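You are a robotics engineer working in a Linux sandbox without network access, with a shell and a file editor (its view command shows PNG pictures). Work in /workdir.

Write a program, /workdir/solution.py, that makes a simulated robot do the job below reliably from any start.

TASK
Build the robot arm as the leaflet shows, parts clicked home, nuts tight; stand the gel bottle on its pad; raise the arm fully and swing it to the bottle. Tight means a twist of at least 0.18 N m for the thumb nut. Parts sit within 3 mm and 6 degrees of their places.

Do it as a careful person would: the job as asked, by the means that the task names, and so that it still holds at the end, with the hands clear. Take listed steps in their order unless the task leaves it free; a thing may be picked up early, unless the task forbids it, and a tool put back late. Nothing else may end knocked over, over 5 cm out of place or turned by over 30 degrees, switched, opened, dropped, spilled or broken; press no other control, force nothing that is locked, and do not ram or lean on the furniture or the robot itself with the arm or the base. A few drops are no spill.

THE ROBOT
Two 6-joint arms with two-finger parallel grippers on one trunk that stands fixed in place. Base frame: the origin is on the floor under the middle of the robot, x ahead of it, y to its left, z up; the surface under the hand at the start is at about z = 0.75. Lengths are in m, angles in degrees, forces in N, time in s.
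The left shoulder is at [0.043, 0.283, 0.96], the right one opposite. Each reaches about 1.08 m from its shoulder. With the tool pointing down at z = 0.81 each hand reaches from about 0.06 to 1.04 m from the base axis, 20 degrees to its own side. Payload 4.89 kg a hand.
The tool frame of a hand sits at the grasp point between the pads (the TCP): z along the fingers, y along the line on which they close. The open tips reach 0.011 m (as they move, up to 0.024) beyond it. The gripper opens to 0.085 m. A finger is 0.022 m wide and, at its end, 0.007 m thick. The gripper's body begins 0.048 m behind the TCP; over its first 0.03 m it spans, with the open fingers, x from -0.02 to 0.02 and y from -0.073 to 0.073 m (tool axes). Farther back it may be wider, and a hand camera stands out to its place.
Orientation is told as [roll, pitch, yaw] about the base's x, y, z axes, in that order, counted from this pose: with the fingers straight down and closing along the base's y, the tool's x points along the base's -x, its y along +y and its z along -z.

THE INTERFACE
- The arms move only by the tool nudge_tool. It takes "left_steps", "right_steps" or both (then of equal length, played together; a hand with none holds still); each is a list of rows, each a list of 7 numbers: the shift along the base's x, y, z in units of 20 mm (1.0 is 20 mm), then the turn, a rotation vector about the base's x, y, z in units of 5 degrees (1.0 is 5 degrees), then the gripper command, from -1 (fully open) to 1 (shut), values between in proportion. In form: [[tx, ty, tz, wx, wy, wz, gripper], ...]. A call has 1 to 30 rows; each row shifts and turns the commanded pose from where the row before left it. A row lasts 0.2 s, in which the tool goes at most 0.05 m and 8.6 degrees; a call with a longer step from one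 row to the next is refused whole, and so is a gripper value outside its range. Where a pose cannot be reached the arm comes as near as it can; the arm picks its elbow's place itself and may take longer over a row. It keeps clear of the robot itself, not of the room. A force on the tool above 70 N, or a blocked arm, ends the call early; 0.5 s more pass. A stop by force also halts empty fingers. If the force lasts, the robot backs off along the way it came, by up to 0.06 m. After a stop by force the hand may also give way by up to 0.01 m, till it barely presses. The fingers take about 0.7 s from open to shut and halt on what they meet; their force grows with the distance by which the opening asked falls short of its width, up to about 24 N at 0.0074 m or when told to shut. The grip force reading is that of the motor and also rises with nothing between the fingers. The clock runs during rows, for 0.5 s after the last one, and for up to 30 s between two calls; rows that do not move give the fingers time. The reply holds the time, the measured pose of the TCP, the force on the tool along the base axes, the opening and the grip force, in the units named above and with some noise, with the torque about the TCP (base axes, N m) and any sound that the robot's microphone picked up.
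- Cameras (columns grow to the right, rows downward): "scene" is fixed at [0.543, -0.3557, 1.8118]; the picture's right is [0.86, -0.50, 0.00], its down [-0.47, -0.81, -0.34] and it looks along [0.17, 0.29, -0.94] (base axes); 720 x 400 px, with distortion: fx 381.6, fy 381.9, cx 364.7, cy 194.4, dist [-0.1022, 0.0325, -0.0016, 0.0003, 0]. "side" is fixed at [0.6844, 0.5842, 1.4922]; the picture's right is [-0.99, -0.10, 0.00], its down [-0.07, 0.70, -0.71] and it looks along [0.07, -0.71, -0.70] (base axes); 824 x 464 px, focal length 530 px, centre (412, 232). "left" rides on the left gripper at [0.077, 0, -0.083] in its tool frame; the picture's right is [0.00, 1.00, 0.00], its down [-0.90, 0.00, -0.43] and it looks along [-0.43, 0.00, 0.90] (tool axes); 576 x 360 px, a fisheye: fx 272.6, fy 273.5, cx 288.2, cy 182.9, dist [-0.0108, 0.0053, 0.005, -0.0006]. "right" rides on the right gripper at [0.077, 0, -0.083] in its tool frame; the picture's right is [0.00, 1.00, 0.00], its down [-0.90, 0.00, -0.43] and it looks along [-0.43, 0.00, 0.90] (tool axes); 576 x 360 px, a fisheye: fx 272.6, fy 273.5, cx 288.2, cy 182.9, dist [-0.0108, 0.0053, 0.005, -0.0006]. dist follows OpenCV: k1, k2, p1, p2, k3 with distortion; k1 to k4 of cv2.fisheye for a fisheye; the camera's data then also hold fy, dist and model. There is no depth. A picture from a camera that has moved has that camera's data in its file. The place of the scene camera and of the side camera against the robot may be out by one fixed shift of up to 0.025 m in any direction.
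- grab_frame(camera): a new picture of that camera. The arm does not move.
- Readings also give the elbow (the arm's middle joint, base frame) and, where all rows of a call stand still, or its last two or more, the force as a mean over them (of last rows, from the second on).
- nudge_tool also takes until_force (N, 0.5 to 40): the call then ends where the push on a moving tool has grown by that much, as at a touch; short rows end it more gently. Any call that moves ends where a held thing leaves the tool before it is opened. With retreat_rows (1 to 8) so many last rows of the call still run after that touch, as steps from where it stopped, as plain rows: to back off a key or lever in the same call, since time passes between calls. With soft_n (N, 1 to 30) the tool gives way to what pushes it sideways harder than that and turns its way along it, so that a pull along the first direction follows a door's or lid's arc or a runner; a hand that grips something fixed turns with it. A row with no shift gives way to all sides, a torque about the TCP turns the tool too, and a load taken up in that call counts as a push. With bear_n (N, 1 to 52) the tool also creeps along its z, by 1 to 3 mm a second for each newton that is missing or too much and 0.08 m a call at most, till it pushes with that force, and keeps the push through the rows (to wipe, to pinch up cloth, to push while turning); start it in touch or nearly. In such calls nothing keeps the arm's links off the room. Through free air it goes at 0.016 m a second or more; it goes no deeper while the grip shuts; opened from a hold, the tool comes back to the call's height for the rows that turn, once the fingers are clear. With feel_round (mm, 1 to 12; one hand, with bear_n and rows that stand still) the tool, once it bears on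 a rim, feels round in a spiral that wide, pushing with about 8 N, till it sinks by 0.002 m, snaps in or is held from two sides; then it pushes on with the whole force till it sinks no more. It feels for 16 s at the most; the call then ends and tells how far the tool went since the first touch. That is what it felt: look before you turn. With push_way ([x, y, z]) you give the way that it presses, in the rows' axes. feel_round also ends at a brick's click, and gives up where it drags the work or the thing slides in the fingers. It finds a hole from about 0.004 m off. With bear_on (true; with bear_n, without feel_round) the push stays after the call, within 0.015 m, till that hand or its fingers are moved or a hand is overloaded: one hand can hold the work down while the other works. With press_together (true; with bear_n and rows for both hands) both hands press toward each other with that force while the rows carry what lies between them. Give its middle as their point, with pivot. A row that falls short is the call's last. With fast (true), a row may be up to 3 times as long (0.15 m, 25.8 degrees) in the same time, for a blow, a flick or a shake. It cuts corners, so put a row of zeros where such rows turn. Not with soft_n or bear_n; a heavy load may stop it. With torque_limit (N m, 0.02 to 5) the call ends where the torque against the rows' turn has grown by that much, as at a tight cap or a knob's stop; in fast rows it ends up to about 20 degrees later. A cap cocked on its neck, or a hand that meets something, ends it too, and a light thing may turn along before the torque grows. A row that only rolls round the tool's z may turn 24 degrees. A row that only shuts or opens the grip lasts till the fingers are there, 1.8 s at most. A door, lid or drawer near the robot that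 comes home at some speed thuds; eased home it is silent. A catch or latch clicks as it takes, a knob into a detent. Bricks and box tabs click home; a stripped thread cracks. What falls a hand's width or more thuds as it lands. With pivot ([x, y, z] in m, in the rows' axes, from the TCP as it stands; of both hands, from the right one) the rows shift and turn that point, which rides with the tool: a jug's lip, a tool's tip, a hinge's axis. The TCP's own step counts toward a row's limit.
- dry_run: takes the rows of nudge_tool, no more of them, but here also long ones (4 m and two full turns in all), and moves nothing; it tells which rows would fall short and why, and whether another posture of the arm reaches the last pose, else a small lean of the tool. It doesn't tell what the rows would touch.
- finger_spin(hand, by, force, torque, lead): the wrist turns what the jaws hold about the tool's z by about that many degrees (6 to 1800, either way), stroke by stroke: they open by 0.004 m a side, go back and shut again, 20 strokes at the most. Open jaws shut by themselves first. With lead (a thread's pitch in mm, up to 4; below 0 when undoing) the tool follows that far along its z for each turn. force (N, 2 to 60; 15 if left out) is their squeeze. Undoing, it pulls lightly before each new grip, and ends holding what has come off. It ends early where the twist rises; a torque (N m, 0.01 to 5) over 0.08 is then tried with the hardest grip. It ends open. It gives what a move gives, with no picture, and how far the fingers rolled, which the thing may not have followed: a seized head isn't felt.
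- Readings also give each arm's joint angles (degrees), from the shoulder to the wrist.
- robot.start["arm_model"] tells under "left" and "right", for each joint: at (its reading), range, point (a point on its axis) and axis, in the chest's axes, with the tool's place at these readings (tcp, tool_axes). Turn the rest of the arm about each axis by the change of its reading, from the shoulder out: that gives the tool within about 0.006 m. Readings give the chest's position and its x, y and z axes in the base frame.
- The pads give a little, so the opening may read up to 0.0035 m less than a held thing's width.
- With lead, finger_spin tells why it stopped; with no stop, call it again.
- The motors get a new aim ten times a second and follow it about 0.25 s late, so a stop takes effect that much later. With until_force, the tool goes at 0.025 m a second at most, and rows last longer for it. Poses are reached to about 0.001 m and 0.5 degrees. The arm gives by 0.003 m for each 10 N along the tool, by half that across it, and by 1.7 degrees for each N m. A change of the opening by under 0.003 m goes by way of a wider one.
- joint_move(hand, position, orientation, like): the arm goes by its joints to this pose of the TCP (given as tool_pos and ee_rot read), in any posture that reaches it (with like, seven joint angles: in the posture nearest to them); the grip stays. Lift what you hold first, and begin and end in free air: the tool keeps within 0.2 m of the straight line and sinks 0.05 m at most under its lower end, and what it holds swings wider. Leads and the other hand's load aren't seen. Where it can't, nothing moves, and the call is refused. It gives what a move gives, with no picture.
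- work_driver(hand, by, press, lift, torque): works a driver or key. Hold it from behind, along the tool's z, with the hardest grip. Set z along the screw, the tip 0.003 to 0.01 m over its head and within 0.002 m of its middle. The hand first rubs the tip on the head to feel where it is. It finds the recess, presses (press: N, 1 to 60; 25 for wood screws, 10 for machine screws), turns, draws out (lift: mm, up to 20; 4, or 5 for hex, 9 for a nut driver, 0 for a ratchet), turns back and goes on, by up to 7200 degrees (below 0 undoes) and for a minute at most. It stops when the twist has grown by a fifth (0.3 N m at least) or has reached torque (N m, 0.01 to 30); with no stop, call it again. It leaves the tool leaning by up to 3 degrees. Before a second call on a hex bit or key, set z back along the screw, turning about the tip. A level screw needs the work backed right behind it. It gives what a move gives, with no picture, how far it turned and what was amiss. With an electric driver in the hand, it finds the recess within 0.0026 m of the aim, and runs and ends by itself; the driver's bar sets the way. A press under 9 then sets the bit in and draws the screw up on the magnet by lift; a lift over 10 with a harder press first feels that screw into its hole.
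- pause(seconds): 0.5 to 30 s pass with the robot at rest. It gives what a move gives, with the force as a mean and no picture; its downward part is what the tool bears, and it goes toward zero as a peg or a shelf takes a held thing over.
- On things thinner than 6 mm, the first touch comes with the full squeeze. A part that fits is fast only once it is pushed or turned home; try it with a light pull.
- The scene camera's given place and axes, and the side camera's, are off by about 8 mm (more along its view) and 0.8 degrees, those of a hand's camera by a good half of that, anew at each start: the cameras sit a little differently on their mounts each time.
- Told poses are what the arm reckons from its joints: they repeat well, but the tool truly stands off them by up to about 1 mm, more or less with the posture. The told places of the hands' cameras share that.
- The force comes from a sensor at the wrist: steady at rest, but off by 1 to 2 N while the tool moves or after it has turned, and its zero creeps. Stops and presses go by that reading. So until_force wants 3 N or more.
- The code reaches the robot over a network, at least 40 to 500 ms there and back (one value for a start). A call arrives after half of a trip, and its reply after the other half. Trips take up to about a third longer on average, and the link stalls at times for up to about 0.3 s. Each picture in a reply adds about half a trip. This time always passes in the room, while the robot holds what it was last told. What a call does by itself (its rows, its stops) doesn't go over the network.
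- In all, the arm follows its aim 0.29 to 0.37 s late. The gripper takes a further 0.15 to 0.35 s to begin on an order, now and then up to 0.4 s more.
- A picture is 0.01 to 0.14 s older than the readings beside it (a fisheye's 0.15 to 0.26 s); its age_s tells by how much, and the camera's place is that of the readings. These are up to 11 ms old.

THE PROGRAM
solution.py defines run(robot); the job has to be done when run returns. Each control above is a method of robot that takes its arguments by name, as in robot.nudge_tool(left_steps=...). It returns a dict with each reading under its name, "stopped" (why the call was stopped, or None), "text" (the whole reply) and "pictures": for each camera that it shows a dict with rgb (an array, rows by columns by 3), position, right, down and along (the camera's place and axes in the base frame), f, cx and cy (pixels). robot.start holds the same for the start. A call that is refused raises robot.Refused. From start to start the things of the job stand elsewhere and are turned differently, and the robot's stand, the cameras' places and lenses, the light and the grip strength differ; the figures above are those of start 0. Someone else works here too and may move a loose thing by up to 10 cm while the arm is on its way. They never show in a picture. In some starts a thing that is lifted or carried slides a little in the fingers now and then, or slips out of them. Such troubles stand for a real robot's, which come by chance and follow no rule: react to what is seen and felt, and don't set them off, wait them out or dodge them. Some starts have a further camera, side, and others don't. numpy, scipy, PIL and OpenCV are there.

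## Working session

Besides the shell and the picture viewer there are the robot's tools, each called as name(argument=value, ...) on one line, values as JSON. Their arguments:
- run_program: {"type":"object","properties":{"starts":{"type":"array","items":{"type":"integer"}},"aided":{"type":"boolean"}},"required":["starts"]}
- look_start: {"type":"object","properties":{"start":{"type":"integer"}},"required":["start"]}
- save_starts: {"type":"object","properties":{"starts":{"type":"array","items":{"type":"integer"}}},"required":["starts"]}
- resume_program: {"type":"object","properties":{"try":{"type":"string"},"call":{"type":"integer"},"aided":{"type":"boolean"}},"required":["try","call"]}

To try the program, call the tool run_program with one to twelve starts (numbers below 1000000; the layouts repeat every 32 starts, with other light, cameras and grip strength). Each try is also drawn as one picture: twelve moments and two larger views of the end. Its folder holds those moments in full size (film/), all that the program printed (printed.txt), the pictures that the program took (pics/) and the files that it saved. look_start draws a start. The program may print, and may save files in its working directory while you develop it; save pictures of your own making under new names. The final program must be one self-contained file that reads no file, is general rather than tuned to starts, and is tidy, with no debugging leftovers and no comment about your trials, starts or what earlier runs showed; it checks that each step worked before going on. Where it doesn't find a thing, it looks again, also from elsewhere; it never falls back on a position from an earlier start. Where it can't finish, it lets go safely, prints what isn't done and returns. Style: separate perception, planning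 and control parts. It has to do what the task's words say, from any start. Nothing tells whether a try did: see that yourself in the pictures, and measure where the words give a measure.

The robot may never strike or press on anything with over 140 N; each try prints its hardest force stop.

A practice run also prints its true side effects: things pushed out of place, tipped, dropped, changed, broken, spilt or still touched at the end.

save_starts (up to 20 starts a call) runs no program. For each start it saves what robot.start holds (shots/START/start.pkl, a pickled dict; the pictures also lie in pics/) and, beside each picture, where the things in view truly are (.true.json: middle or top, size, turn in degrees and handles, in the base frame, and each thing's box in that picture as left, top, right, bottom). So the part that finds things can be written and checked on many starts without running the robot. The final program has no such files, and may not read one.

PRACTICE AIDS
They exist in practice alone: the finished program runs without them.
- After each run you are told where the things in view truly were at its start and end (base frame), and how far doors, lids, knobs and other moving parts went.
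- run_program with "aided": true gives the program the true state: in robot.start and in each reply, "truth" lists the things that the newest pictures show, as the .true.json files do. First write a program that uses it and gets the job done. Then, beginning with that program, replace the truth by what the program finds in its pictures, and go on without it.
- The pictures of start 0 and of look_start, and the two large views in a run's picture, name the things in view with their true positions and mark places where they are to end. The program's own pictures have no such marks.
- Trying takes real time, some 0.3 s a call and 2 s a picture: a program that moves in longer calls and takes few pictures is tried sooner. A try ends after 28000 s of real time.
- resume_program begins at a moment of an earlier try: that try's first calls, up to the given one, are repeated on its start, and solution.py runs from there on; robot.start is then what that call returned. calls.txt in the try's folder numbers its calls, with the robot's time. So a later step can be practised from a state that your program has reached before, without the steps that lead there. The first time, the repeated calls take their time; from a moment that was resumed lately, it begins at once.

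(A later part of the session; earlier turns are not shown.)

```bash
cd /workdir; ls runs/004_start19 runs/004_start19/*/; cat runs/004_start19/calls.txt; cut -c1-400 runs/004_start19/printed.txt | head -30; python3 -c "
import cv2,numpy as np,glob
f=sorted(glob.glob('runs/004_start19/pics/*left.png'))[1:]
print(f)
ims=[cv2.resize(cv2.imread(x),None,fx=1.5,fy=1.5,interpolation=cv2.INTER_CUBIC) for x in f]
cv2.imwrite('tmp/a.png',np.vstack([np.hstack(ims[:2]),np.hstack(ims[2:4])]))
"
```

```text
runs/004_start19:
calls.txt
film
film.png
pics
printed.txt
solution.py

runs/004_start19/film/:
00_0s.png
01_0s.png
02_6s.png
03_6s.png
04_6s.png
05_11s.png
06_11s.png
07_18s.png
08_18s.png
09_18s.png
10_18s.png
11_18s.png

runs/004_start19/pics/:
000_left.json
000_left.png
000_right.json
000_right.png
000_scene.json
000_scene.png
000_side.json
000_side.png
004_left.json
004_left.png
006_left.json
006_left.png
008_left.json
008_left.png
011_left.json
011_left.png
1 2.3 s nudge_tool
2 6.0 s nudge_tool
3 6.4 s grab_frame
4 8.5 s nudge_tool
5 9.0 s grab_frame
6 10.9 s nudge_tool
7 11.4 s grab_frame
8 14.5 s nudge_tool
9 15.0 s grab_frame
10 18.2 s nudge_tool
/workdir/runs/004_start19 ['.link', 'solution.py', 'printed.txt', 'pics'] True 3.13.15 (main, Aug  5 2026, 12:25:43) [GCC 15.3.0] 2
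['Refused', 'start']
[{'name': 'arm base', 'centre': [0.67, -0.14, 0.796], 'size': [0.34, 0.19, 0.072], 'yaw': -90.0, 'tilt': 0, 'foot_top_z': [0.76, 0.832]}, {'name': 'teal forearm', 'centre': [0.488, -0.156, 0.774], 'size': [0.165, 0.028, 0.02], 'yaw': -80.0, 'tilt': 21, 'foot_top_z': [0.76, 0.789]}, {'name': 'hand gel bottle', 'centre': [0.552, -0.388, 0.794], 'size': [0.038, 0.025, 0.089], 'yaw': 68.0, 'tilt': 0, 
go [ 0.5  -0.45  1.1 ] -> [0.5003, -0.4506, 1.0999] [0.2, -0.1, 0.0] None [] 1.2752888202667236
clock: 2.3
left_tool_pos: [0.6597, 0.386, 1.0057]
left_ee_rot: [0.0, 0.0, 0.0]
left_ft_force: [-0.2, 0.3, -0.6]
left_wrist_torque: [-0.04, -0.04, -0.01]
left_finger_gap: 0.0851
left_finger_force: 0.1
left_joint angles: [-9.7, 15.4, 0.0, 92.7, 108.1, 90.0, -9.7]
left_elbow: [0.1719, 0.432, 1.37]
right_tool_pos: [0.5003, -0.4506, 1.0999]
right_ee_rot: [0.2, -0.1, 0.0]
right_ft_force: [-0.1, -0.4, -0.2]
right_wrist_torque: [0.06, 0.0, -0.02]
right_finger_gap: 0.0851
right_finger_force: 0.0
right_joint angles: [-21.7, -9.5, 0.0, 104.9, 95.4, 89.8, -21.7]
right_elbow: [-0.0018, -0.388, 1.379]
right joints allow a turn about the tool's z of: [190.0, -150.0]
chest position: [0.0002, -0.0, 0.9602]
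chest axes: [[1.0, -0.0001, -0.0001], [0.0001, 1.0, 0.0], [0.0001, 0.0, 1.0]]
{'stopped': None, 'clock': 2.3, 'left_tool_pos': [0.6597, 0.386, 1.0057], 'left_ee_rot': [0.0, 0.0, 0.0], 'left_ft_force': [-0.2, 0.3, -0.6], 'left_wrist_torque': [-0.04, -0.04, -0.01], 'left_finger_gap': 0.0851, 'left_finger_force': 0.1, 'left_joint angles': [-9.7, 15.4, 0.0, 92.7, 108.1, 90.0, -9.7], 'left_elbow': [0.1719, 0.432, 1.37], 'right_tool_pos': [0.5003, -0.4506, 1.0999], 'right_ee_rot'
go [ 0.7  -0.13  1.05] -> [0.6995, -0.1303, 1.0503] [0.0, -24.7, 0.0] None [] 1.7595851421356201
2.3700149059295654 ['stopped', 'text', 'taken', 'truth', 'pictures']
go [ 0.78 -0.13  0.97] -> [0.7801, -0.1294, 0.9696] [-0.1, -24.7, 0.0] None [] 1.1452693939208984
1.0806646347045898 ['stopped', 'text', 'taken', 'truth', 'pictures']
go [ 0.82 -0.05  0.93] -> [0.8195, -0.0497, 0.9303] [-0.2, -24.7, 0.0] None [] 1.0346591472625732
['runs/004_start19/pics/004_left.png', 'runs/004_start19/pics/006_left.png', 'runs/004_start19/pics/008_left.png', 'runs/004_start19/pics/011_left.png']
```

View /workdir/tmp/a.png

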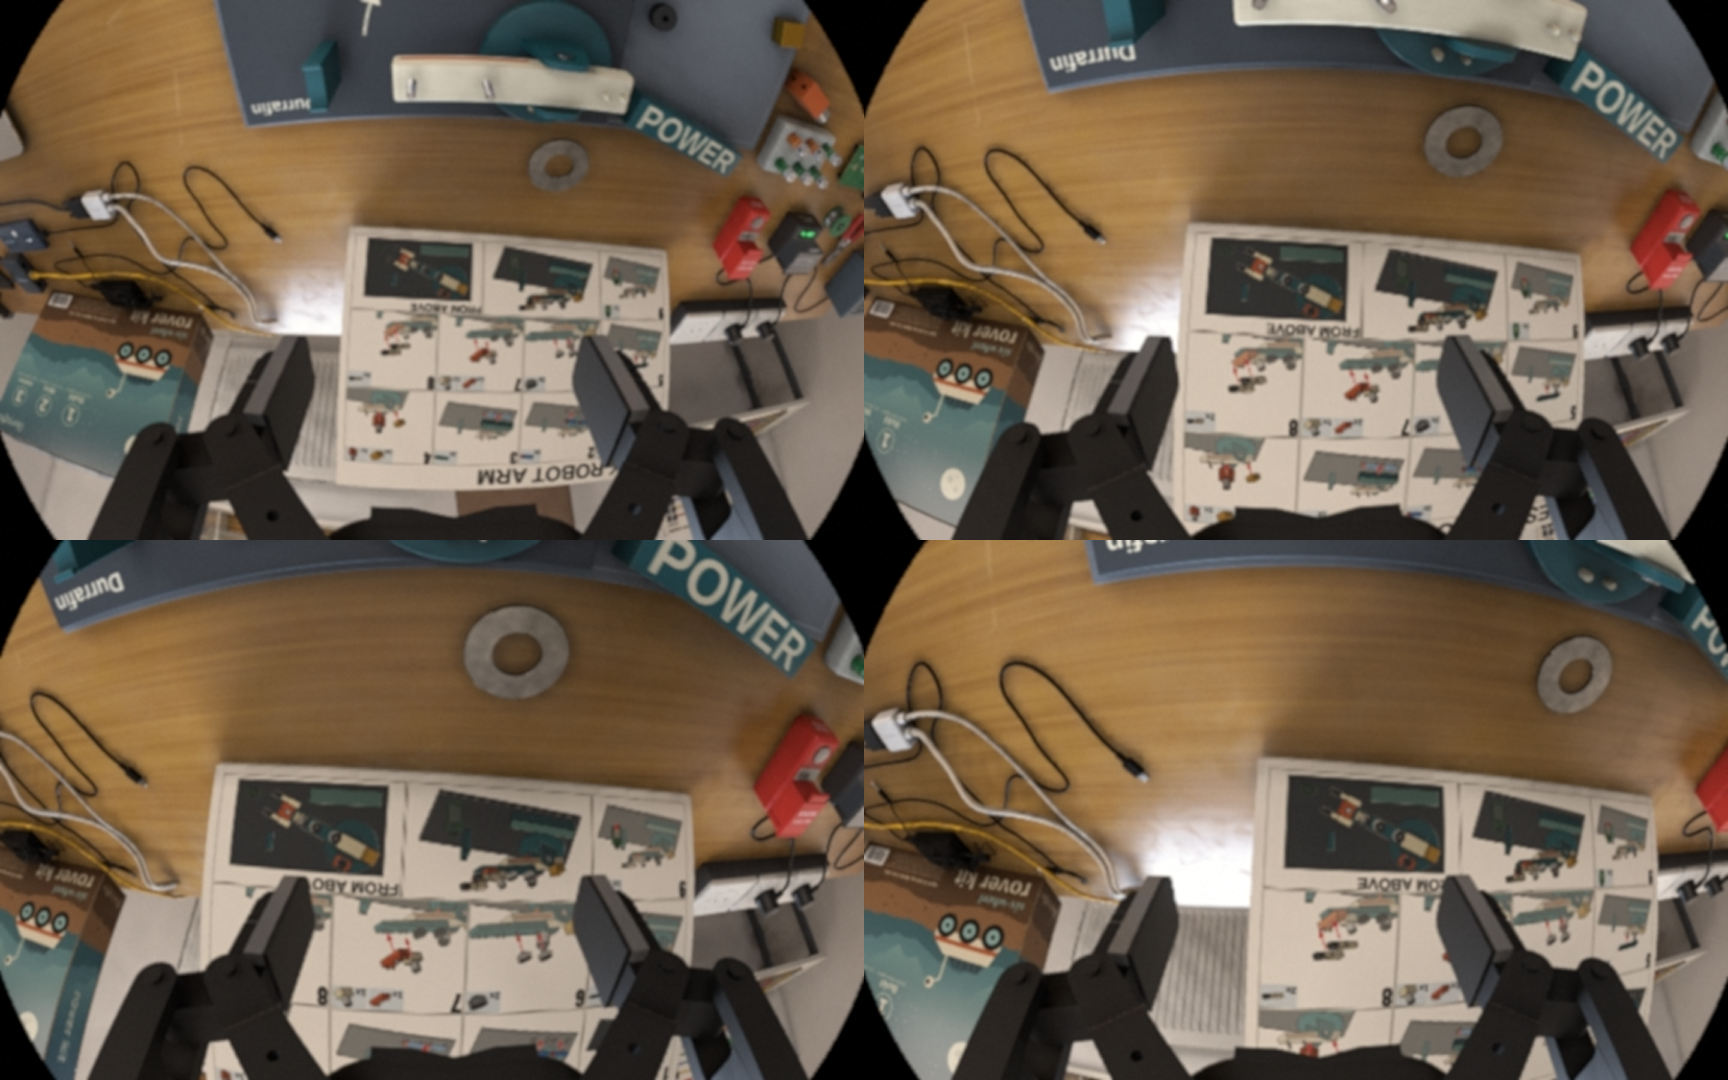

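```bash
cd /workdir; mkdir -p dev; cat > dev/cam.py <<'E'
import json, numpy as np, cv2
class Cam:
    def __init__(s, d, rgb=None):
        s.d=d
        s.p=np.array(d['position'],float)
        R=np.array([d['right'],d['down'],d['along']],float).T
        u,_,vt=np.linalg.svd(R); s.R=u@vt
        s.fx=d['f']; s.fy=d.get('fy',d['f']); s.cx=d['cx']; s.cy=d['cy']
        s.dist=np.array(d.get('dist',[0]*5),float); s.fish=d.get('model')=='fisheye'
        s.rgb=d.get('rgb') if rgb is None else rgb
    def project(s,P):
        P=np.asarray(P,float); q=(P-s.p)@s.R
        x,y,z=q[...,0],q[...,1],q[...,2]
        if s.fish:
            r=np.hypot(x,y)+1e-12; t=np.arctan2(r,z); t2=t*t; k=s.dist
            m=t*(1+t2*(k[0]+t2*(k[1]+t2*(k[2]+t2*k[3]))))/r
            a,b=x*m,y*m
        else:
            x=x/z;y=y/z;r2=x*x+y*y;k=s.dist
            m=1+r2*(k[0]+r2*(k[1]+r2*k[4]))
            a=x*m+2*k[2]*x*y+k[3]*(r2+2*x*x); b=y*m+k[2]*(r2+2*y*y)+2*k[3]*x*y
        return np.stack([a*s.fx+s.cx,b*s.fy+s.cy],-1)
    def ray(s,uv):
        uv=np.asarray(uv,float); a=(uv[...,0]-s.cx)/s.fx; b=(uv[...,1]-s.cy)/s.fy; k=s.dist
        if s.fish:
            td=np.hypot(a,b)+1e-12; t=td.copy()
            for _ in range(8):
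                t2=t*t; t=td/(1+t2*(k[0]+t2*(k[1]+t2*(k[2]+t2*k[3]))))
            q=np.stack([a/td*np.sin(t),b/td*np.sin(t),np.cos(t)],-1)
        else:
            x,y=a.copy(),b.copy()
            for _ in range(10):
                r2=x*x+y*y; m=1+r2*(k[0]+r2*(k[1]+r2*k[4]))
                x,y=(a-2*k[2]*x*y-k[3]*(r2+2*x*x))/m,(b-k[2]*(r2+2*y*y)-2*k[3]*x*y)/m
            q=np.stack([x,y,np.ones_like(x)],-1); q/=np.linalg.norm(q,axis=-1,keepdims=True)
        return q@s.R.T
    def onz(s,uv,z):
        r=s.ray(uv); return s.p+r*((z-s.p[2])/r[...,2])[...,None]
    def warp(s,o,ex,ey,w,h,img=None):
        u,v=np.meshgrid(np.arange(w),np.arange(h))
        P=np.asarray(o)+u[...,None]*np.asarray(ex)+v[...,None]*np.asarray(ey)
        m=s.project(P).astype(np.float32)
        return cv2.remap(s.rgb if img is None else img,m[...,0],m[...,1],cv2.INTER_CUBIC)
def load(path):
    path=path.replace('.png','')
    return Cam(json.load(open(path+'.json')),cv2.imread(path+'.png')[...,::-1].copy())
def tri(obs):
    A=np.zeros((3,3));b=np.zeros(3)
    for c,uv in obs:
        r=c.ray(np.array(uv,float)); M=np.eye(3)-np.outer(r,r); A+=M;b+=M@c.p
    P=np.linalg.solve(A,b)
    return P,[np.round(c.project(P)-uv,1) for c,uv in obs]
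def save(p,rgb): cv2.imwrite(p,np.ascontiguousarray(rgb[...,::-1]))
E
python3 -c "
import sys; sys.path.insert(0,'dev')
from cam import *
c=[load('runs/004_start19/pics/%03d_left'%i) for i in (4,6,8,11)]
f=lambda x,y:np.array([x,y])/1.5
print(tri([(c[0],f(350,227)),(c[1],f(324,225)),(c[2],f(217,225)),(c[3],f(394,218))]))
print(tri([(c[0],f(665,252)),(c[1],f(716,255)),(c[2],f(691,257)),(c[3],f(788,258))]))
print(tri([(c[0],f(432,385)),(c[1],f(430,424)),(c[2],f(323,460)),(c[3],f(523,456))]))
"

```

```text
(array([ 0.92294505, -0.22857125,  0.7495373 ]), [array([-0.2, -0.1]), array([-0. , -0.6]), array([0.1, 0.4]), array([0.3, 0.5])])
(array([0.95690384, 0.18803137, 0.75252202]), [array([ 0.6, -0.6]), array([-0.2,  0.3]), array([-0.8,  0.2]), array([0.2, 0.3])])
(array([ 1.01775058, -0.13232577,  0.90117986]), [array([-0.4, -1.3]), array([0.1, 2.7]), array([ 0.5, -2. ]), array([0.2, 0.9])])
```

```bash
cd /workdir; cat > dev/hand.py <<'E'
import os, sys, time, pickle
import numpy as np
from scipy.spatial.transform import Rotation as Rot
R0 = np.diag([-1.0, 1.0, -1.0])
CAMP=np.array([0.077,0,-0.083])
CAMR=np.array([[0,1,0],[-0.902,0,-0.4317],[-0.4317,0,0.902]]).T
def rot(rpy):
    return Rot.from_euler('xyz', rpy, degrees=True).as_matrix() @ R0
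def unit(v):
    v=np.array(v,float); return v/np.linalg.norm(v)
def campose(pos,along,right):
    a=unit(along); r=np.array(right,float); r=unit(r-a*(r@a)); d=np.cross(a,r)
    R=np.array([r,d,a]).T@CAMR.T
    u,_,vt=np.linalg.svd(R); R=u@vt
    return np.array(pos)-R@CAMP,R
class H:
    def __init__(s, robot, side):
        s.r, s.side = robot, side
        s.p = np.array(robot.start[side + '_tool_pos'])
        s.R = rot(robot.start[side + '_ee_rot'])
        s.g = -1
    def go(s, p, R=None, step=0.04, hold=0, **kw):
        p = np.array(p, float)
        if R is None: R=s.R
        rv = Rot.from_matrix(R @ s.R.T).as_rotvec(degrees=True)
        d = p - s.p
        n = int(max(1, np.ceil(np.linalg.norm(d) / step), np.ceil(np.linalg.norm(rv) / 8)))
        rows = [list(d / n / 0.02) + list(rv / n / 5) + [s.g]] * n + [[0]*6+[s.g]]*hold
        for i in range(0,len(rows),30):
            o = s.r.nudge_tool(**{s.side + '_steps': rows[i:i+30]}, **kw)
        print('go', np.round(p,4), '->', o[s.side + '_tool_pos'], o[s.side + '_ee_rot'], o[s.side+'_ft_force'], o[s.side+'_finger_gap'], o['stopped'])
        s.p, s.R = p, R
        if o['stopped']:
            s.p=np.array(o[s.side + '_tool_pos']); s.R=rot(o[s.side + '_ee_rot'])
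        s.o=o
        return o
    def shot(s):
        return s.r.grab_frame(camera=s.side)
E
cat > solution.py <<'E'
import sys; sys.path.insert(0,'/workdir/dev')
from hand import *
def run(robot):
    L = H(robot, 'left'); R = H(robot, 'right')
    R.go([0.5, -0.55, 1.1], rot([0, 0, 0]))
    o=np.array([0.923,-0.2286,0.75]); e=unit([0.081,0.997,0]); up=unit([0.0866,-0.007,0.151]); n=np.cross(up,e)
    if n[0]>0: n=-n
    print(n)
    L.go([0.7,0.1,1.05],rot([0,-25,0]))
    for k,v in enumerate([0.24,0.15,0.06]):
        us=[0.37,0.29,0.21,0.13,0.05]
        for u in (us if k%2==0 else us[::-1]):
            p,Rr=campose(o+e*u+up*(v-0.01)+n*0.115,-n+up*0.25,e)
            L.go(p,Rr,hold=1); L.shot()
    L.go([0.6, 0.0, 1.1], rot([0, 0, 0]))
E
```

```text
(no output)
```

run_program(starts=[19])

```text
start 19: the program ran to its end; ended at 49 s after 33 calls; force stops 0; side effects: none; picture: runs/005_start19/film.png
truly, at the start (base frame, m): arm base middle [0.67, -0.14, 0.796], turned -90.0 degrees; teal forearm middle [0.488, -0.156, 0.774], turned -80.0 degrees; hand gel bottle middle [0.552, -0.388, 0.794], turned 68.0 degrees; blue cell middle [0.517, 0.185, 0.769], turned -90.0 degrees; blue cell middle [0.536, -0.026, 0.769], turned -124.0 degrees; battery cover middle [0.761, 0.121, 0.773], turned 73.0 degrees; orange shoulder motor middle [0.685, 0.288, 0.768], turned 63.0 degrees; brass counterweight middle [0.623, 0.208, 0.769], turned 14.0 degrees; thumb nut middle [0.476, 0.123, 0.767], turned 122.0 degrees; thumb nut middle [0.649, 0.06, 0.767], turned -47.0 degrees; cream wrist motor middle [0.526, 0.262, 0.769], turned -29.0 degrees; orange gripper block middle [0.573, 0.068, 0.77], turned 88.0 degrees; jaw middle [0.525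, 0.029, 0.766], turned -176.0 degrees; jaw middle [0.59, 0.323, 0.756], turned -151.0 degrees; rechargeable battery middle [0.737, 0.351, 0.778], turned 21.0 degrees; blue press top middle [0.552, -0.388, 0.85], turned to 0.0 degrees (shut 0.0, open 20.0)
truly, at the end (base frame, m): arm base middle [0.67, -0.14, 0.796], turned -90.0 degrees; teal forearm middle [0.488, -0.156, 0.774], turned -80.0 degrees; hand gel bottle middle [0.552, -0.388, 0.794], turned 68.0 degrees; blue cell middle [0.517, 0.185, 0.769], turned -90.0 degrees; blue cell middle [0.536, -0.026, 0.769], turned -124.0 degrees; battery cover middle [0.761, 0.121, 0.773], turned 73.0 degrees; orange shoulder motor middle [0.685, 0.288, 0.768], turned 63.0 degrees; brass counterweight middle [0.623, 0.208, 0.769], turned 14.0 degrees; thumb nut middle [0.476, 0.123, 0.767], turned 122.0 degrees; thumb nut middle [0.649, 0.06, 0.767], turned -47.0 degrees; cream wrist motor middle [0.526, 0.262, 0.769], turned -29.0 degrees; orange gripper block middle [0.573, 0.068, 0.77], turned 88.0 degrees; jaw middle [0.525, 0.029, 0.766], turned -176.0 degrees; jaw middle [0.59, 0.323, 0.756], turned -151.0 degrees; blue press top middle [0.552, -0.388, 0.85], turned to 0.0 degrees (shut 0.0, open 20.0); gel bottle cap middle [0.552, -0.388, 0.836], turned 68.0 degrees
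truly, parts that move: blue press top turns from 0 (shut) to 20 (open) degrees: 0 at the start, 0 to 0 on the way, 0 at the end; upper arm turns from 0 (shut) to 25 (open) degrees: -0 at the start, -0 to -0 on the way, -0 at the end; arm turntable turns from 0 (shut) to 24 (open) degrees: 0 at the start, 0 to 0 on the way, 0 at the end; battery tester lid turns from 0 (shut) to 125 (open) degrees: -0 at the start, -0 to -0 on the way, -0 at the end; battery charger lid turns from 0 (shut) to 125 (open) degrees: -0 at the start, -0 to -0 on the way, -0 at the end
go [ 0.5  -0.55  1.1 ] -> [0.5002, -0.551, 1.1006] [0.2, -0.1, 0.0] [0.0, 0.2, -0.2] 0.0851 None
[-0.86391729  0.07018786  0.49871889]
go [0.7  0.1  1.05] -> [0.6992, 0.099, 1.0502] [0.4, -24.9, -0.1] [0.6, 0.0, 0.4] 0.0851 None
go [1.0808 0.1299 1.0095] -> [1.079, 0.1301, 1.0083] [0.0, -48.4, -4.7] [0.4, 0.3, 0.0] 0.0851 None
go [1.0743 0.0501 1.0095] -> [1.0791, 0.1295, 1.0083] [-0.1, -48.5, -4.6] [0.8, 0.7, 0.0] 0.0851 None
go [ 1.0678 -0.0296  1.0095] -> [1.0761, 0.1199, 1.0085] [-0.1, -48.6, -4.7] [0.4, -0.2, 0.2] 0.0851 None
go [ 1.0613 -0.1094  1.0095] -> [1.0734, 0.1106, 1.0074] [-0.2, -48.7, -4.7] [0.6, 0.6, 0.2] 0.0851 None
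go [ 1.0548 -0.1891  1.0095] -> [1.0714, 0.1024, 1.0069] [-0.6, -49.1, -4.3] [0.7, 0.1, -0.3] 0.0851 None
go [ 1.0101 -0.1855  0.9315] -> [1.0264, 0.1057, 0.9291] [-0.3, -49.0, -4.7] [0.1, 0.0, 0.3] 0.0851 None
go [ 1.0166 -0.1057  0.9315] -> [1.0327, 0.186, 0.9291] [-0.3, -48.9, -4.6] [0.5, 0.5, 0.0] 0.0851 None
go [ 1.0231 -0.026   0.9315] -> [1.0392, 0.2656, 0.9296] [-0.3, -48.9, -4.6] [0.3, 0.3, -0.3] 0.0851 None
go [1.0295 0.0537 0.9315] -> [1.0455, 0.3449, 0.9297] [-0.3, -48.9, -4.6] [0.7, 0.5, 0.3] 0.0851 None
go [1.036  0.1335 0.9315] -> [1.0523, 0.4249, 0.9297] [-0.3, -48.9, -4.6] [0.9, 0.3, 0.0] 0.0851 None
go [0.9913 0.1371 0.8535] -> [1.0078, 0.4285, 0.8512] [-0.3, -49.0, -4.7] [0.8, 0.5, -0.1] 0.0851 None
go [0.9848 0.0574 0.8535] -> [1.0008, 0.3487, 0.8513] [-0.2, -48.9, -4.6] [0.4, 1.0, -0.5] 0.0851 None
go [ 0.9783 -0.0224  0.8535] -> [0.9944, 0.2703, 0.8511] [-0.3, -48.9, -4.6] [0.5, -0.1, -0.1] 0.0851 None
go [ 0.9718 -0.1021  0.8535] -> [0.9886, 0.1896, 0.8521] [-0.2, -48.9, -4.7] [0.4, 0.6, -0.5] 0.0851 None
go [ 0.9654 -0.1819  0.8535] -> [0.9815, 0.1095, 0.8517] [-0.2, -48.9, -4.7] [0.7, 0.2, 0.4] 0.0851 None
go [0.6 0.  1.1] -> [0.6164, 0.2921, 1.0971] [-0.5, -0.9, -0.2] [-0.2, 0.3, -0.6] 0.0851 None
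```

```bash
cd /workdir; python3 - <<'E'
s=open('dev/hand.py').read()
s=s.replace("if o['stopped']:","if o['stopped'] or np.linalg.norm(np.array(o[s.side + '_tool_pos'])-p)>0.003:")
s=s.replace("        print('go'","        if s.verbose: print('go'").replace("class H:\n","class H:\n    verbose=False\n")
open('dev/hand.py','w').write(s)
E
cat > solution.py <<'E'
import sys; sys.path.insert(0,'/workdir/dev')
from hand import *
def run(robot):
    L = H(robot, 'left'); R = H(robot, 'right')
    R.go([0.5, -0.55, 1.1], rot([0, 0, 0]))
    o=np.array([0.923,-0.2286,0.75]); e=unit([0.081,0.997,0]); up=unit([0.0866,-0.007,0.151]); n=np.cross(up,e)
    if n[0]>0: n=-n
    for h,us,home in ((L,[0.37,0.29,0.21],[0.5,0.5,1.1]),(R,[0.05,0.13,0.21],[0.5,-0.5,1.1])):
      h.go([0.8,o[1]+us[0],1.05],rot([0,-25,0]))
      for k,v in enumerate([0.22,0.135,0.05]):
        for u in (us if k%2==0 else us[::-1]):
            p,Rr=campose(o+e*u+up*(v)+n*0.118,-n+up*0.1,e)
            r=h.go(p,Rr,hold=1); h.shot(); print(np.round(np.array(r[h.side+'_tool_pos'])-p,3))
      h.go([0.8,o[1]+us[0],1.05],rot([0,-25,0]))
      h.go(home, rot([0, 0, 0]))
E
```

```text
(no output)
```

run_program(starts=[19])

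```text
start 19: the program ran to its end; ended at 70 s after 43 calls; force stops 0; side effects: none; picture: runs/006_start19/film.png
truly, at the start (base frame, m): arm base middle [0.67, -0.14, 0.796], turned -90.0 degrees; teal forearm middle [0.488, -0.156, 0.774], turned -80.0 degrees; hand gel bottle middle [0.552, -0.388, 0.794], turned 68.0 degrees; blue cell middle [0.517, 0.185, 0.769], turned -90.0 degrees; blue cell middle [0.536, -0.026, 0.769], turned -124.0 degrees; battery cover middle [0.761, 0.121, 0.773], turned 73.0 degrees; orange shoulder motor middle [0.685, 0.288, 0.768], turned 63.0 degrees; brass counterweight middle [0.623, 0.208, 0.769], turned 14.0 degrees; thumb nut middle [0.476, 0.123, 0.767], turned 122.0 degrees; thumb nut middle [0.649, 0.06, 0.767], turned -47.0 degrees; cream wrist motor middle [0.526, 0.262, 0.769], turned -29.0 degrees; orange gripper block middle [0.573, 0.068, 0.77], turned 88.0 degrees; jaw middle [0.525, 0.029, 0.766], turned -176.0 degrees; jaw middle [0.59, 0.323, 0.756], turned -151.0 degrees; rechargeable battery middle [0.737, 0.351, 0.778], turned 21.0 degrees; blue press top middle [0.552, -0.388, 0.85], turned to 0.0 degrees (shut 0.0, open 20.0)
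truly, at the end (base frame, m): arm base middle [0.67, -0.14, 0.796], turned -90.0 degrees; teal forearm middle [0.488, -0.156, 0.774], turned -80.0 degrees; hand gel bottle middle [0.552, -0.388, 0.794], turned 68.0 degrees; blue cell middle [0.517, 0.185, 0.769], turned -90.0 degrees; blue cell middle [0.536, -0.026, 0.769], turned -124.0 degrees; battery cover middle [0.761, 0.121, 0.773], turned 73.0 degrees; orange shoulder motor middle [0.685, 0.288, 0.768], turned 63.0 degrees; brass counterweight middle [0.623, 0.208, 0.769], turned 14.0 degrees; thumb nut middle [0.476, 0.123, 0.767], turned 122.0 degrees; thumb nut middle [0.649, 0.06, 0.767], turned -47.0 degrees; cream wrist motor middle [0.526, 0.262, 0.769], turned -29.0 degrees; orange gripper block middle [0.573, 0.068, 0.77], turned 88.0 degrees; jaw middle [0.525, 0.029, 0.766], turned -176.0 degrees; jaw middle [0.59, 0.323, 0.756], turned -151.0 degrees; blue press top middle [0.552, -0.388, 0.85], turned to 0.0 degrees (shut 0.0, open 20.0); gel bottle cap middle [0.552, -0.388, 0.836], turned 68.0 degrees
truly, parts that move: blue press top turns from 0 (shut) to 20 (open) degrees: 0 at the start, 0 to 0 on the way, 0 at the end; battery tester lid turns from 0 (shut) to 125 (open) degrees: -0 at the start, -0 to -0 on the way, -0 at the end; upper arm turns from 0 (shut) to 25 (open) degrees: -0 at the start, -0 to -0 on the way, -0 at the end; arm turntable turns from 0 (shut) to 24 (open) degrees: 0 at the start, 0 to 0 on the way, 0 at the end
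[-0.012  0.     0.003]
[-0.006  0.076  0.002]
[-0.002  0.147  0.001]
[0.014 0.058 0.03 ]
[-0.001 -0.     0.001]
[0. 0. 0.]
[ 0.  0. -0.]
[ 0.  0. -0.]
[-0. -0.  0.]
[ 0.001 -0.     0.001]
[-0.002 -0.014 -0.   ]
[-0.009 -0.09   0.   ]
[-0.  0. -0.]
[-0.001  0.    -0.001]
[-0.  0.  0.]
[-0.001  0.    -0.   ]
[-0. -0. -0.]
[-0.  0.  0.]
```

```bash
cd /workdir; cat > tmp/leaf.py <<'E'
import sys,glob; sys.path.insert(0,'dev')
from cam import *
from hand import unit
cs=[load(f) for f in sorted(glob.glob('runs/006_start19/pics/*.png'))+sorted(glob.glob('runs/005_start19/pics/*.png')) if '000_' not in f]
o=np.array([0.923,-0.2286,0.75]); e=unit([0.081,0.997,0]); up=unit([0.0866,-0.007,0.151]); n=np.cross(up,e)
if n[0]>0:n=-n
s=0.00025
def panel(u0,u1,v0,v1):
    ctr=o+e*(u0+u1)/2+up*(v0+v1)/2
    def sc(c):
        uv=c.project(ctr)
        return np.hypot((uv[0]-288)*0.7,uv[1]-140)+np.linalg.norm(c.p-ctr)*500
    c=min(cs,key=sc)
    im=c.warp(o+e*u1+up*v1,-e*s,-up*s,int((u1-u0)/s),int((v1-v0)/s))
    b=cv2.GaussianBlur(im,(0,0),2.5); im=cv2.addWeighted(im,2.2,b,-1.2,0)
    return np.clip((im/255.)**0.75*270,0,255).astype(np.uint8)
rows=[]
for v0 in (0.175,0.09,0.0):
    rows.append(np.hstack([panel(u0-0.005,u0+0.11,v0,v0+0.1) for u0 in (0.315,0.21,0.105,0.0)]))
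save('tmp/a.png',np.vstack(rows))
E
python3 tmp/leaf.py
```

```text
(no output)
```

View /workdir/tmp/a.png

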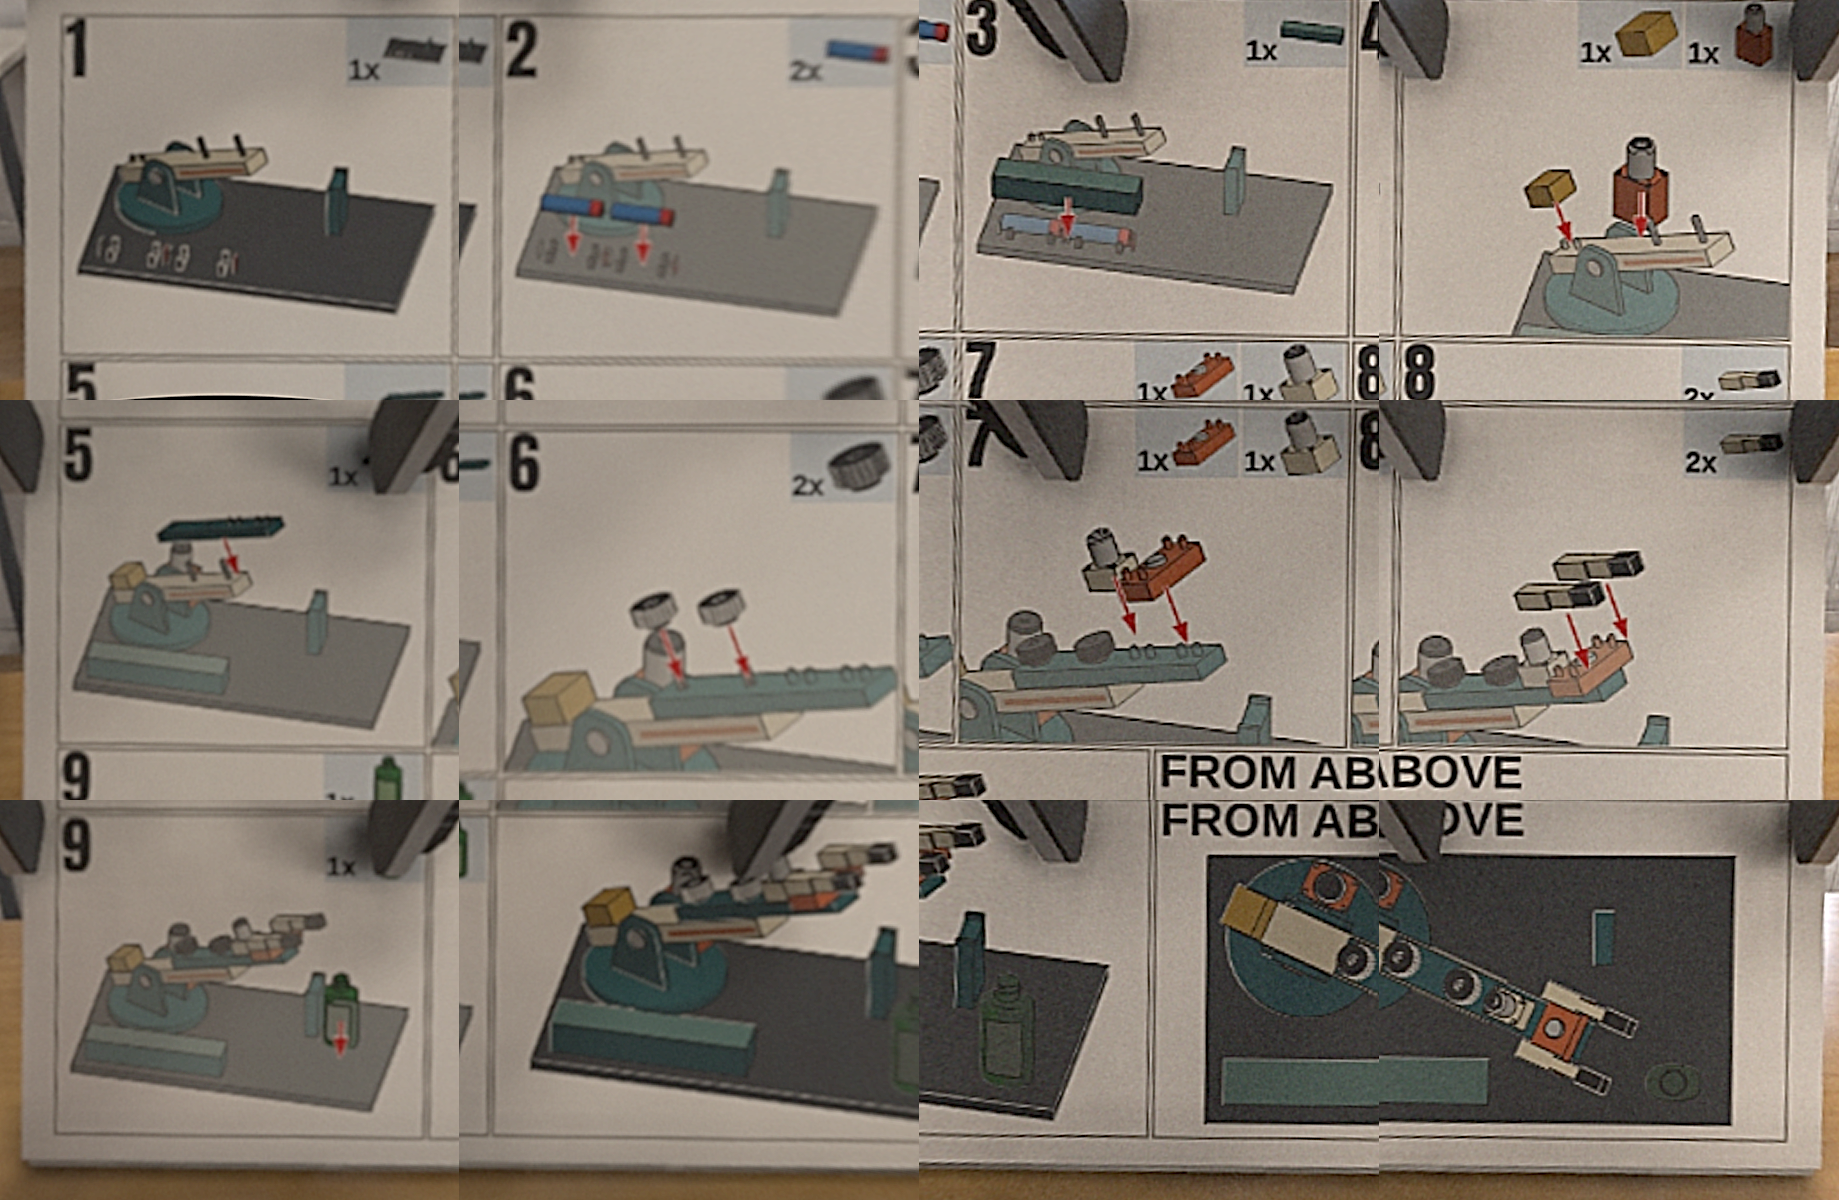

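```bash
cd /workdir
python3 - <<'E'
import cv2,numpy as np
R=[]
for s in range(32):
    row=[]
    for c in ('left','right'):
        im=cv2.imread(f'shots/{s}/pics/000_{c}.png'); g=cv2.cvtColor(im,cv2.COLOR_BGR2GRAY).astype(np.float32)
        a=cv2.GaussianBlur(g,(0,0),0.7); b=cv2.GaussianBlur(g,(0,0),2)
        ga=np.hypot(cv2.Sobel(a,-1,1,0),cv2.Sobel(a,-1,0,1)); gb=np.hypot(cv2.Sobel(b,-1,1,0),cv2.Sobel(b,-1,0,1))
        m=gb>np.percentile(gb,98)
        noise=np.median(np.abs(g-cv2.GaussianBlur(g,(0,0),1))[gb<np.percentile(gb,30)])
        row+= [round(float(np.percentile(ga[m],80)/np.percentile(gb[m],80)),2),round(float(noise),1),int(g[100:250,100:470].mean())]
    print(s,row,end=' | ')
E
```

```text
0 [1.84, 1.1, 69, 1.85, 0.6, 81] | 1 [1.78, 1.1, 93, 1.76, 0.5, 105] | 2 [1.85, 1.1, 82, 1.89, 0.7, 72] | 3 [1.99, 0.9, 93, 1.89, 0.9, 94] | 4 [1.73, 0.5, 70, 1.95, 0.9, 83] | 5 [1.74, 0.7, 70, 1.97, 1.1, 87] | 6 [1.71, 1.0, 90, 1.79, 0.8, 77] | 7 [1.82, 0.7, 62, 1.78, 0.6, 76] | 8 [1.81, 0.7, 78, 1.83, 0.6, 93] | 9 [1.98, 0.6, 75, 2.06, 1.2, 67] | 10 [1.82, 0.8, 89, 1.95, 0.5, 92] | 11 [1.87, 0.7, 73, 1.93, 0.7, 69] | 12 [1.75, 0.5, 108, 1.79, 0.7, 90] | 13 [1.61, 0.4, 80, 1.9, 0.5, 84] | 14 [1.89, 0.7, 73, 1.66, 0.5, 68] | 15 [1.86, 0.6, 74, 1.81, 0.4, 58] | 16 [1.76, 0.5, 81, 1.83, 1.0, 74] | 17 [1.98, 0.5, 103, 1.84, 0.6, 126] | 18 [1.83, 1.0, 86, 1.63, 0.8, 122] | 19 [1.63, 0.4, 80, 1.98, 0.9, 81] | 20 [1.63, 0.7, 63, 1.92, 0.5, 68] | 21 [1.66, 0.7, 88, 1.71, 0.5, 111] | 22 [1.73, 0.6, 87, 1.76, 0.9, 88] | 23 [1.92, 0.9, 71, 1.86, 0.5, 77] | 24 [1.79, 0.7, 99, 1.88, 1.0, 81] | 25 [1.88, 0.5, 66, 2.08, 0.7, 74] | 26 [1.81, 0.9, 78, 1.88, 0.7, 73] | 27 [1.65, 1.0, 84, 1.89, 0.8, 91] | 28 [1.63, 0.6, 111, 2.08, 0.8, 124] | 29 [1.86, 0.7, 79, 1.86, 0.6, 78] | 30 [1.85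, 0.7, 76, 1.61, 0.5, 83] | 31 [1.78, 0.9, 111, 1.73, 0.6, 101] | 
```

```bash
cd /workdir; cat >> dev/hand.py <<'E'
def view(target,dist,az,el):
    """camera az: direction (deg) of the camera's horizontal look; el: angle from straight down. fingers lie beyond/above."""
    a=np.radians(az); t=np.radians(el)
    h=np.array([np.cos(a),np.sin(a),0]); along=h*np.sin(t)+np.array([0,0,-np.cos(t)])
    right=np.array([-np.sin(a),np.cos(a),0])
    pos=np.array(target)-along*dist
    t2=t+np.radians(8); along=h*np.sin(t2)+np.array([0,0,-np.cos(t2)])
    return campose(pos,along,right)
E
cat > solution.py <<'E'
import sys; sys.path.insert(0,'/workdir/dev')
from hand import *
def run(robot):
    L = H(robot, 'left'); R = H(robot, 'right')
    L.go([0.45, 0.55, 1.1], rot([0, 0, 0]))
    B=lambda x,y,z: np.array([0.82+y,-0.09-x,0.76+z])
    V=[]
    for az in (0,80,-80):
        V+=[(B(0,0,0),0.32,az,10),(B(-0.1,-0.06,0.01),0.15,az,5),(B(-0.11,0.0375,0.06),0.15,az,5),(B(-0.01,0.0375,0.06),0.15,az,5),(B(0.1,0,0.02),0.2,az,5)]
        V+=[(B(0.07,0.0375,0.04),0.16,az,55),(B(-0.01,0.0375,0.06),0.15,az,60),(B(-0.11,0.0375,0.05),0.17,az,60),(B(-0.11,-0.06,0.02),0.16,az,55) if az<=0 else (B(-0.05,-0.06,0.02),0.16,az,55)]
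    V+=[(B(-0.1,0.07,0.02),0.19,-120,30),(B(-0.1,0.07,0.02),0.19,-160,20),(B(-0.0,0.0,0.02),0.28,-160,20)]
    for t,d,az,el in V:
        p,Rr=view(t,d,az,el)
        R.go([R.p[0],R.p[1],max(R.p[2],0.92)]);R.go([p[0],p[1],max(p[2],0.92)],Rr)
        r=R.go(p,Rr,hold=2); R.shot(); e=np.array(r['right_tool_pos'])-p
        if np.linalg.norm(e)>0.003 or r['stopped']: print(az,el,np.round(e,3),r['stopped'])
E
```

```text
(no output)
```

run_program(starts=[28])

```text
start 28: the program ran to its end; ended at 154 s after 121 calls; force stops 0; side effects: none; picture: runs/007_start28/film.png
truly, at the start (base frame, m): arm base middle [0.82, -0.09, 0.796], turned -90.0 degrees; teal forearm middle [0.659, -0.383, 0.76], turned -116.0 degrees; hand gel bottle middle [0.787, -0.367, 0.794], turned -49.0 degrees; blue cell middle [0.625, 0.18, 0.769], turned -77.0 degrees; blue cell middle [0.759, 0.22, 0.769], turned -91.0 degrees; battery cover middle [0.959, 0.185, 0.766], turned -94.0 degrees; orange shoulder motor middle [0.831, 0.195, 0.797], turned -114.0 degrees; brass counterweight middle [0.742, 0.326, 0.759], turned -103.0 degrees; thumb nut middle [0.654, 0.309, 0.757], turned -100.0 degrees; thumb nut middle [0.805, 0.333, 0.757], turned 61.0 degrees; cream wrist motor middle [0.696, 0.041, 0.779], turned -178.0 degrees; orange gripper block middle [0.78, 0.132, 0.77], turned 124.0 degrees; jaw middle [0.72, 0.144, 0.766], turned -89.0 degrees; jaw middle [0.701, 0.302, 0.764], turned -84.0 degrees; blue press top middle [0.787, -0.367, 0.85], turned to 0.0 degrees (shut 0.0, open 20.0); gel bottle cap middle [0.787, -0.367, 0.836], turned -49.0 degrees
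truly, at the end (base frame, m): arm base middle [0.82, -0.09, 0.796], turned -90.0 degrees; teal forearm middle [0.659, -0.383, 0.76], turned -116.0 degrees; hand gel bottle middle [0.787, -0.367, 0.794], turned -49.0 degrees; blue cell middle [0.625, 0.18, 0.769], turned -77.0 degrees; blue cell middle [0.759, 0.22, 0.769], turned -91.0 degrees; battery cover middle [0.959, 0.185, 0.766], turned -94.0 degrees; orange shoulder motor middle [0.831, 0.195, 0.797], turned -114.0 degrees; brass counterweight middle [0.742, 0.326, 0.759], turned -103.0 degrees; thumb nut middle [0.654, 0.309, 0.757], turned -100.0 degrees; thumb nut middle [0.805, 0.333, 0.757], turned 61.0 degrees; cream wrist motor middle [0.696, 0.041, 0.779], turned -178.0 degrees; orange gripper block middle [0.78, 0.132, 0.77], turned 124.0 degrees; jaw middle [0.72, 0.144, 0.766], turned -89.0 degrees; jaw middle [0.701, 0.302, 0.764], turned -84.0 degrees; upper arm middle [0.857, -0.024, 0.82], turned to -0.0 degrees (shut 0.0, open 25.0); arm turntable middle [0.857, 0.01, 0.784], turned to 0.0 degrees (shut 0.0, open 24.0)
truly, parts that move: blue press top turns from 0 (shut) to 20 (open) degrees: 0 at the start, 0 to 0 on the way, 0 at the end; upper arm turns from 0 (shut) to 25 (open) degrees: -0 at the start, -0 to -0 on the way, -0 at the end; arm turntable turns from 0 (shut) to 24 (open) degrees: 0 at the start, 0 to 0 on the way, 0 at the end
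0 5 [-0.097 -0.012  0.026] None
0 5 [-0.086  0.072  0.033] None
80 5 [-0.082 -0.01   0.046] None
80 5 [-0.041  0.04   0.026] None
-80 60 [-0.002 -0.018  0.026] None
-80 60 [-0.001 -0.131  0.032] None
-120 30 [-0.131  0.025  0.039] None
-160 20 [-0.113  0.029  0.04 ] None
```

```bash
cd /workdir; cat > dev/mont.py <<'E'
import sys,glob,cv2,numpy as np,os
def mont(files,cols=3,out='tmp/a.png',sc=1.0,crop=None):
    ims=[]
    for f in files:
        im=cv2.imread(f)
        if crop: im=im[crop[1]:crop[3],crop[0]:crop[2]]
        im=cv2.resize(im,None,fx=sc,fy=sc,interpolation=cv2.INTER_CUBIC if sc>1 else cv2.INTER_AREA)
        cv2.putText(im,os.path.basename(f)[:-4],(5,15),0,0.5,(0,255,255),1); ims.append(im)
    h=max(i.shape[0] for i in ims); w=max(i.shape[1] for i in ims)
    ims=[cv2.copyMakeBorder(i,0,h-i.shape[0],0,w-i.shape[1],0) for i in ims]
    while len(ims)%cols: ims.append(np.zeros_like(ims[0]))
    cv2.imwrite(out,np.vstack([np.hstack(ims[i:i+cols]) for i in range(0,len(ims),cols)]))
if __name__=='__main__':
    run,a,b,cols,sc=sys.argv[1:6]
    f=[x for x in sorted(glob.glob(f'runs/{run}*/pics/*.png')) if '000_' not in x][int(a):int(b)]
    mont(f,int(cols),sc=float(sc),crop=eval(sys.argv[6]) if len(sys.argv)>6 else None)
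E
python3 dev/mont.py 007 0 30 5 0.9 "(88,0,488,290)"
```

```text
(no output)
```

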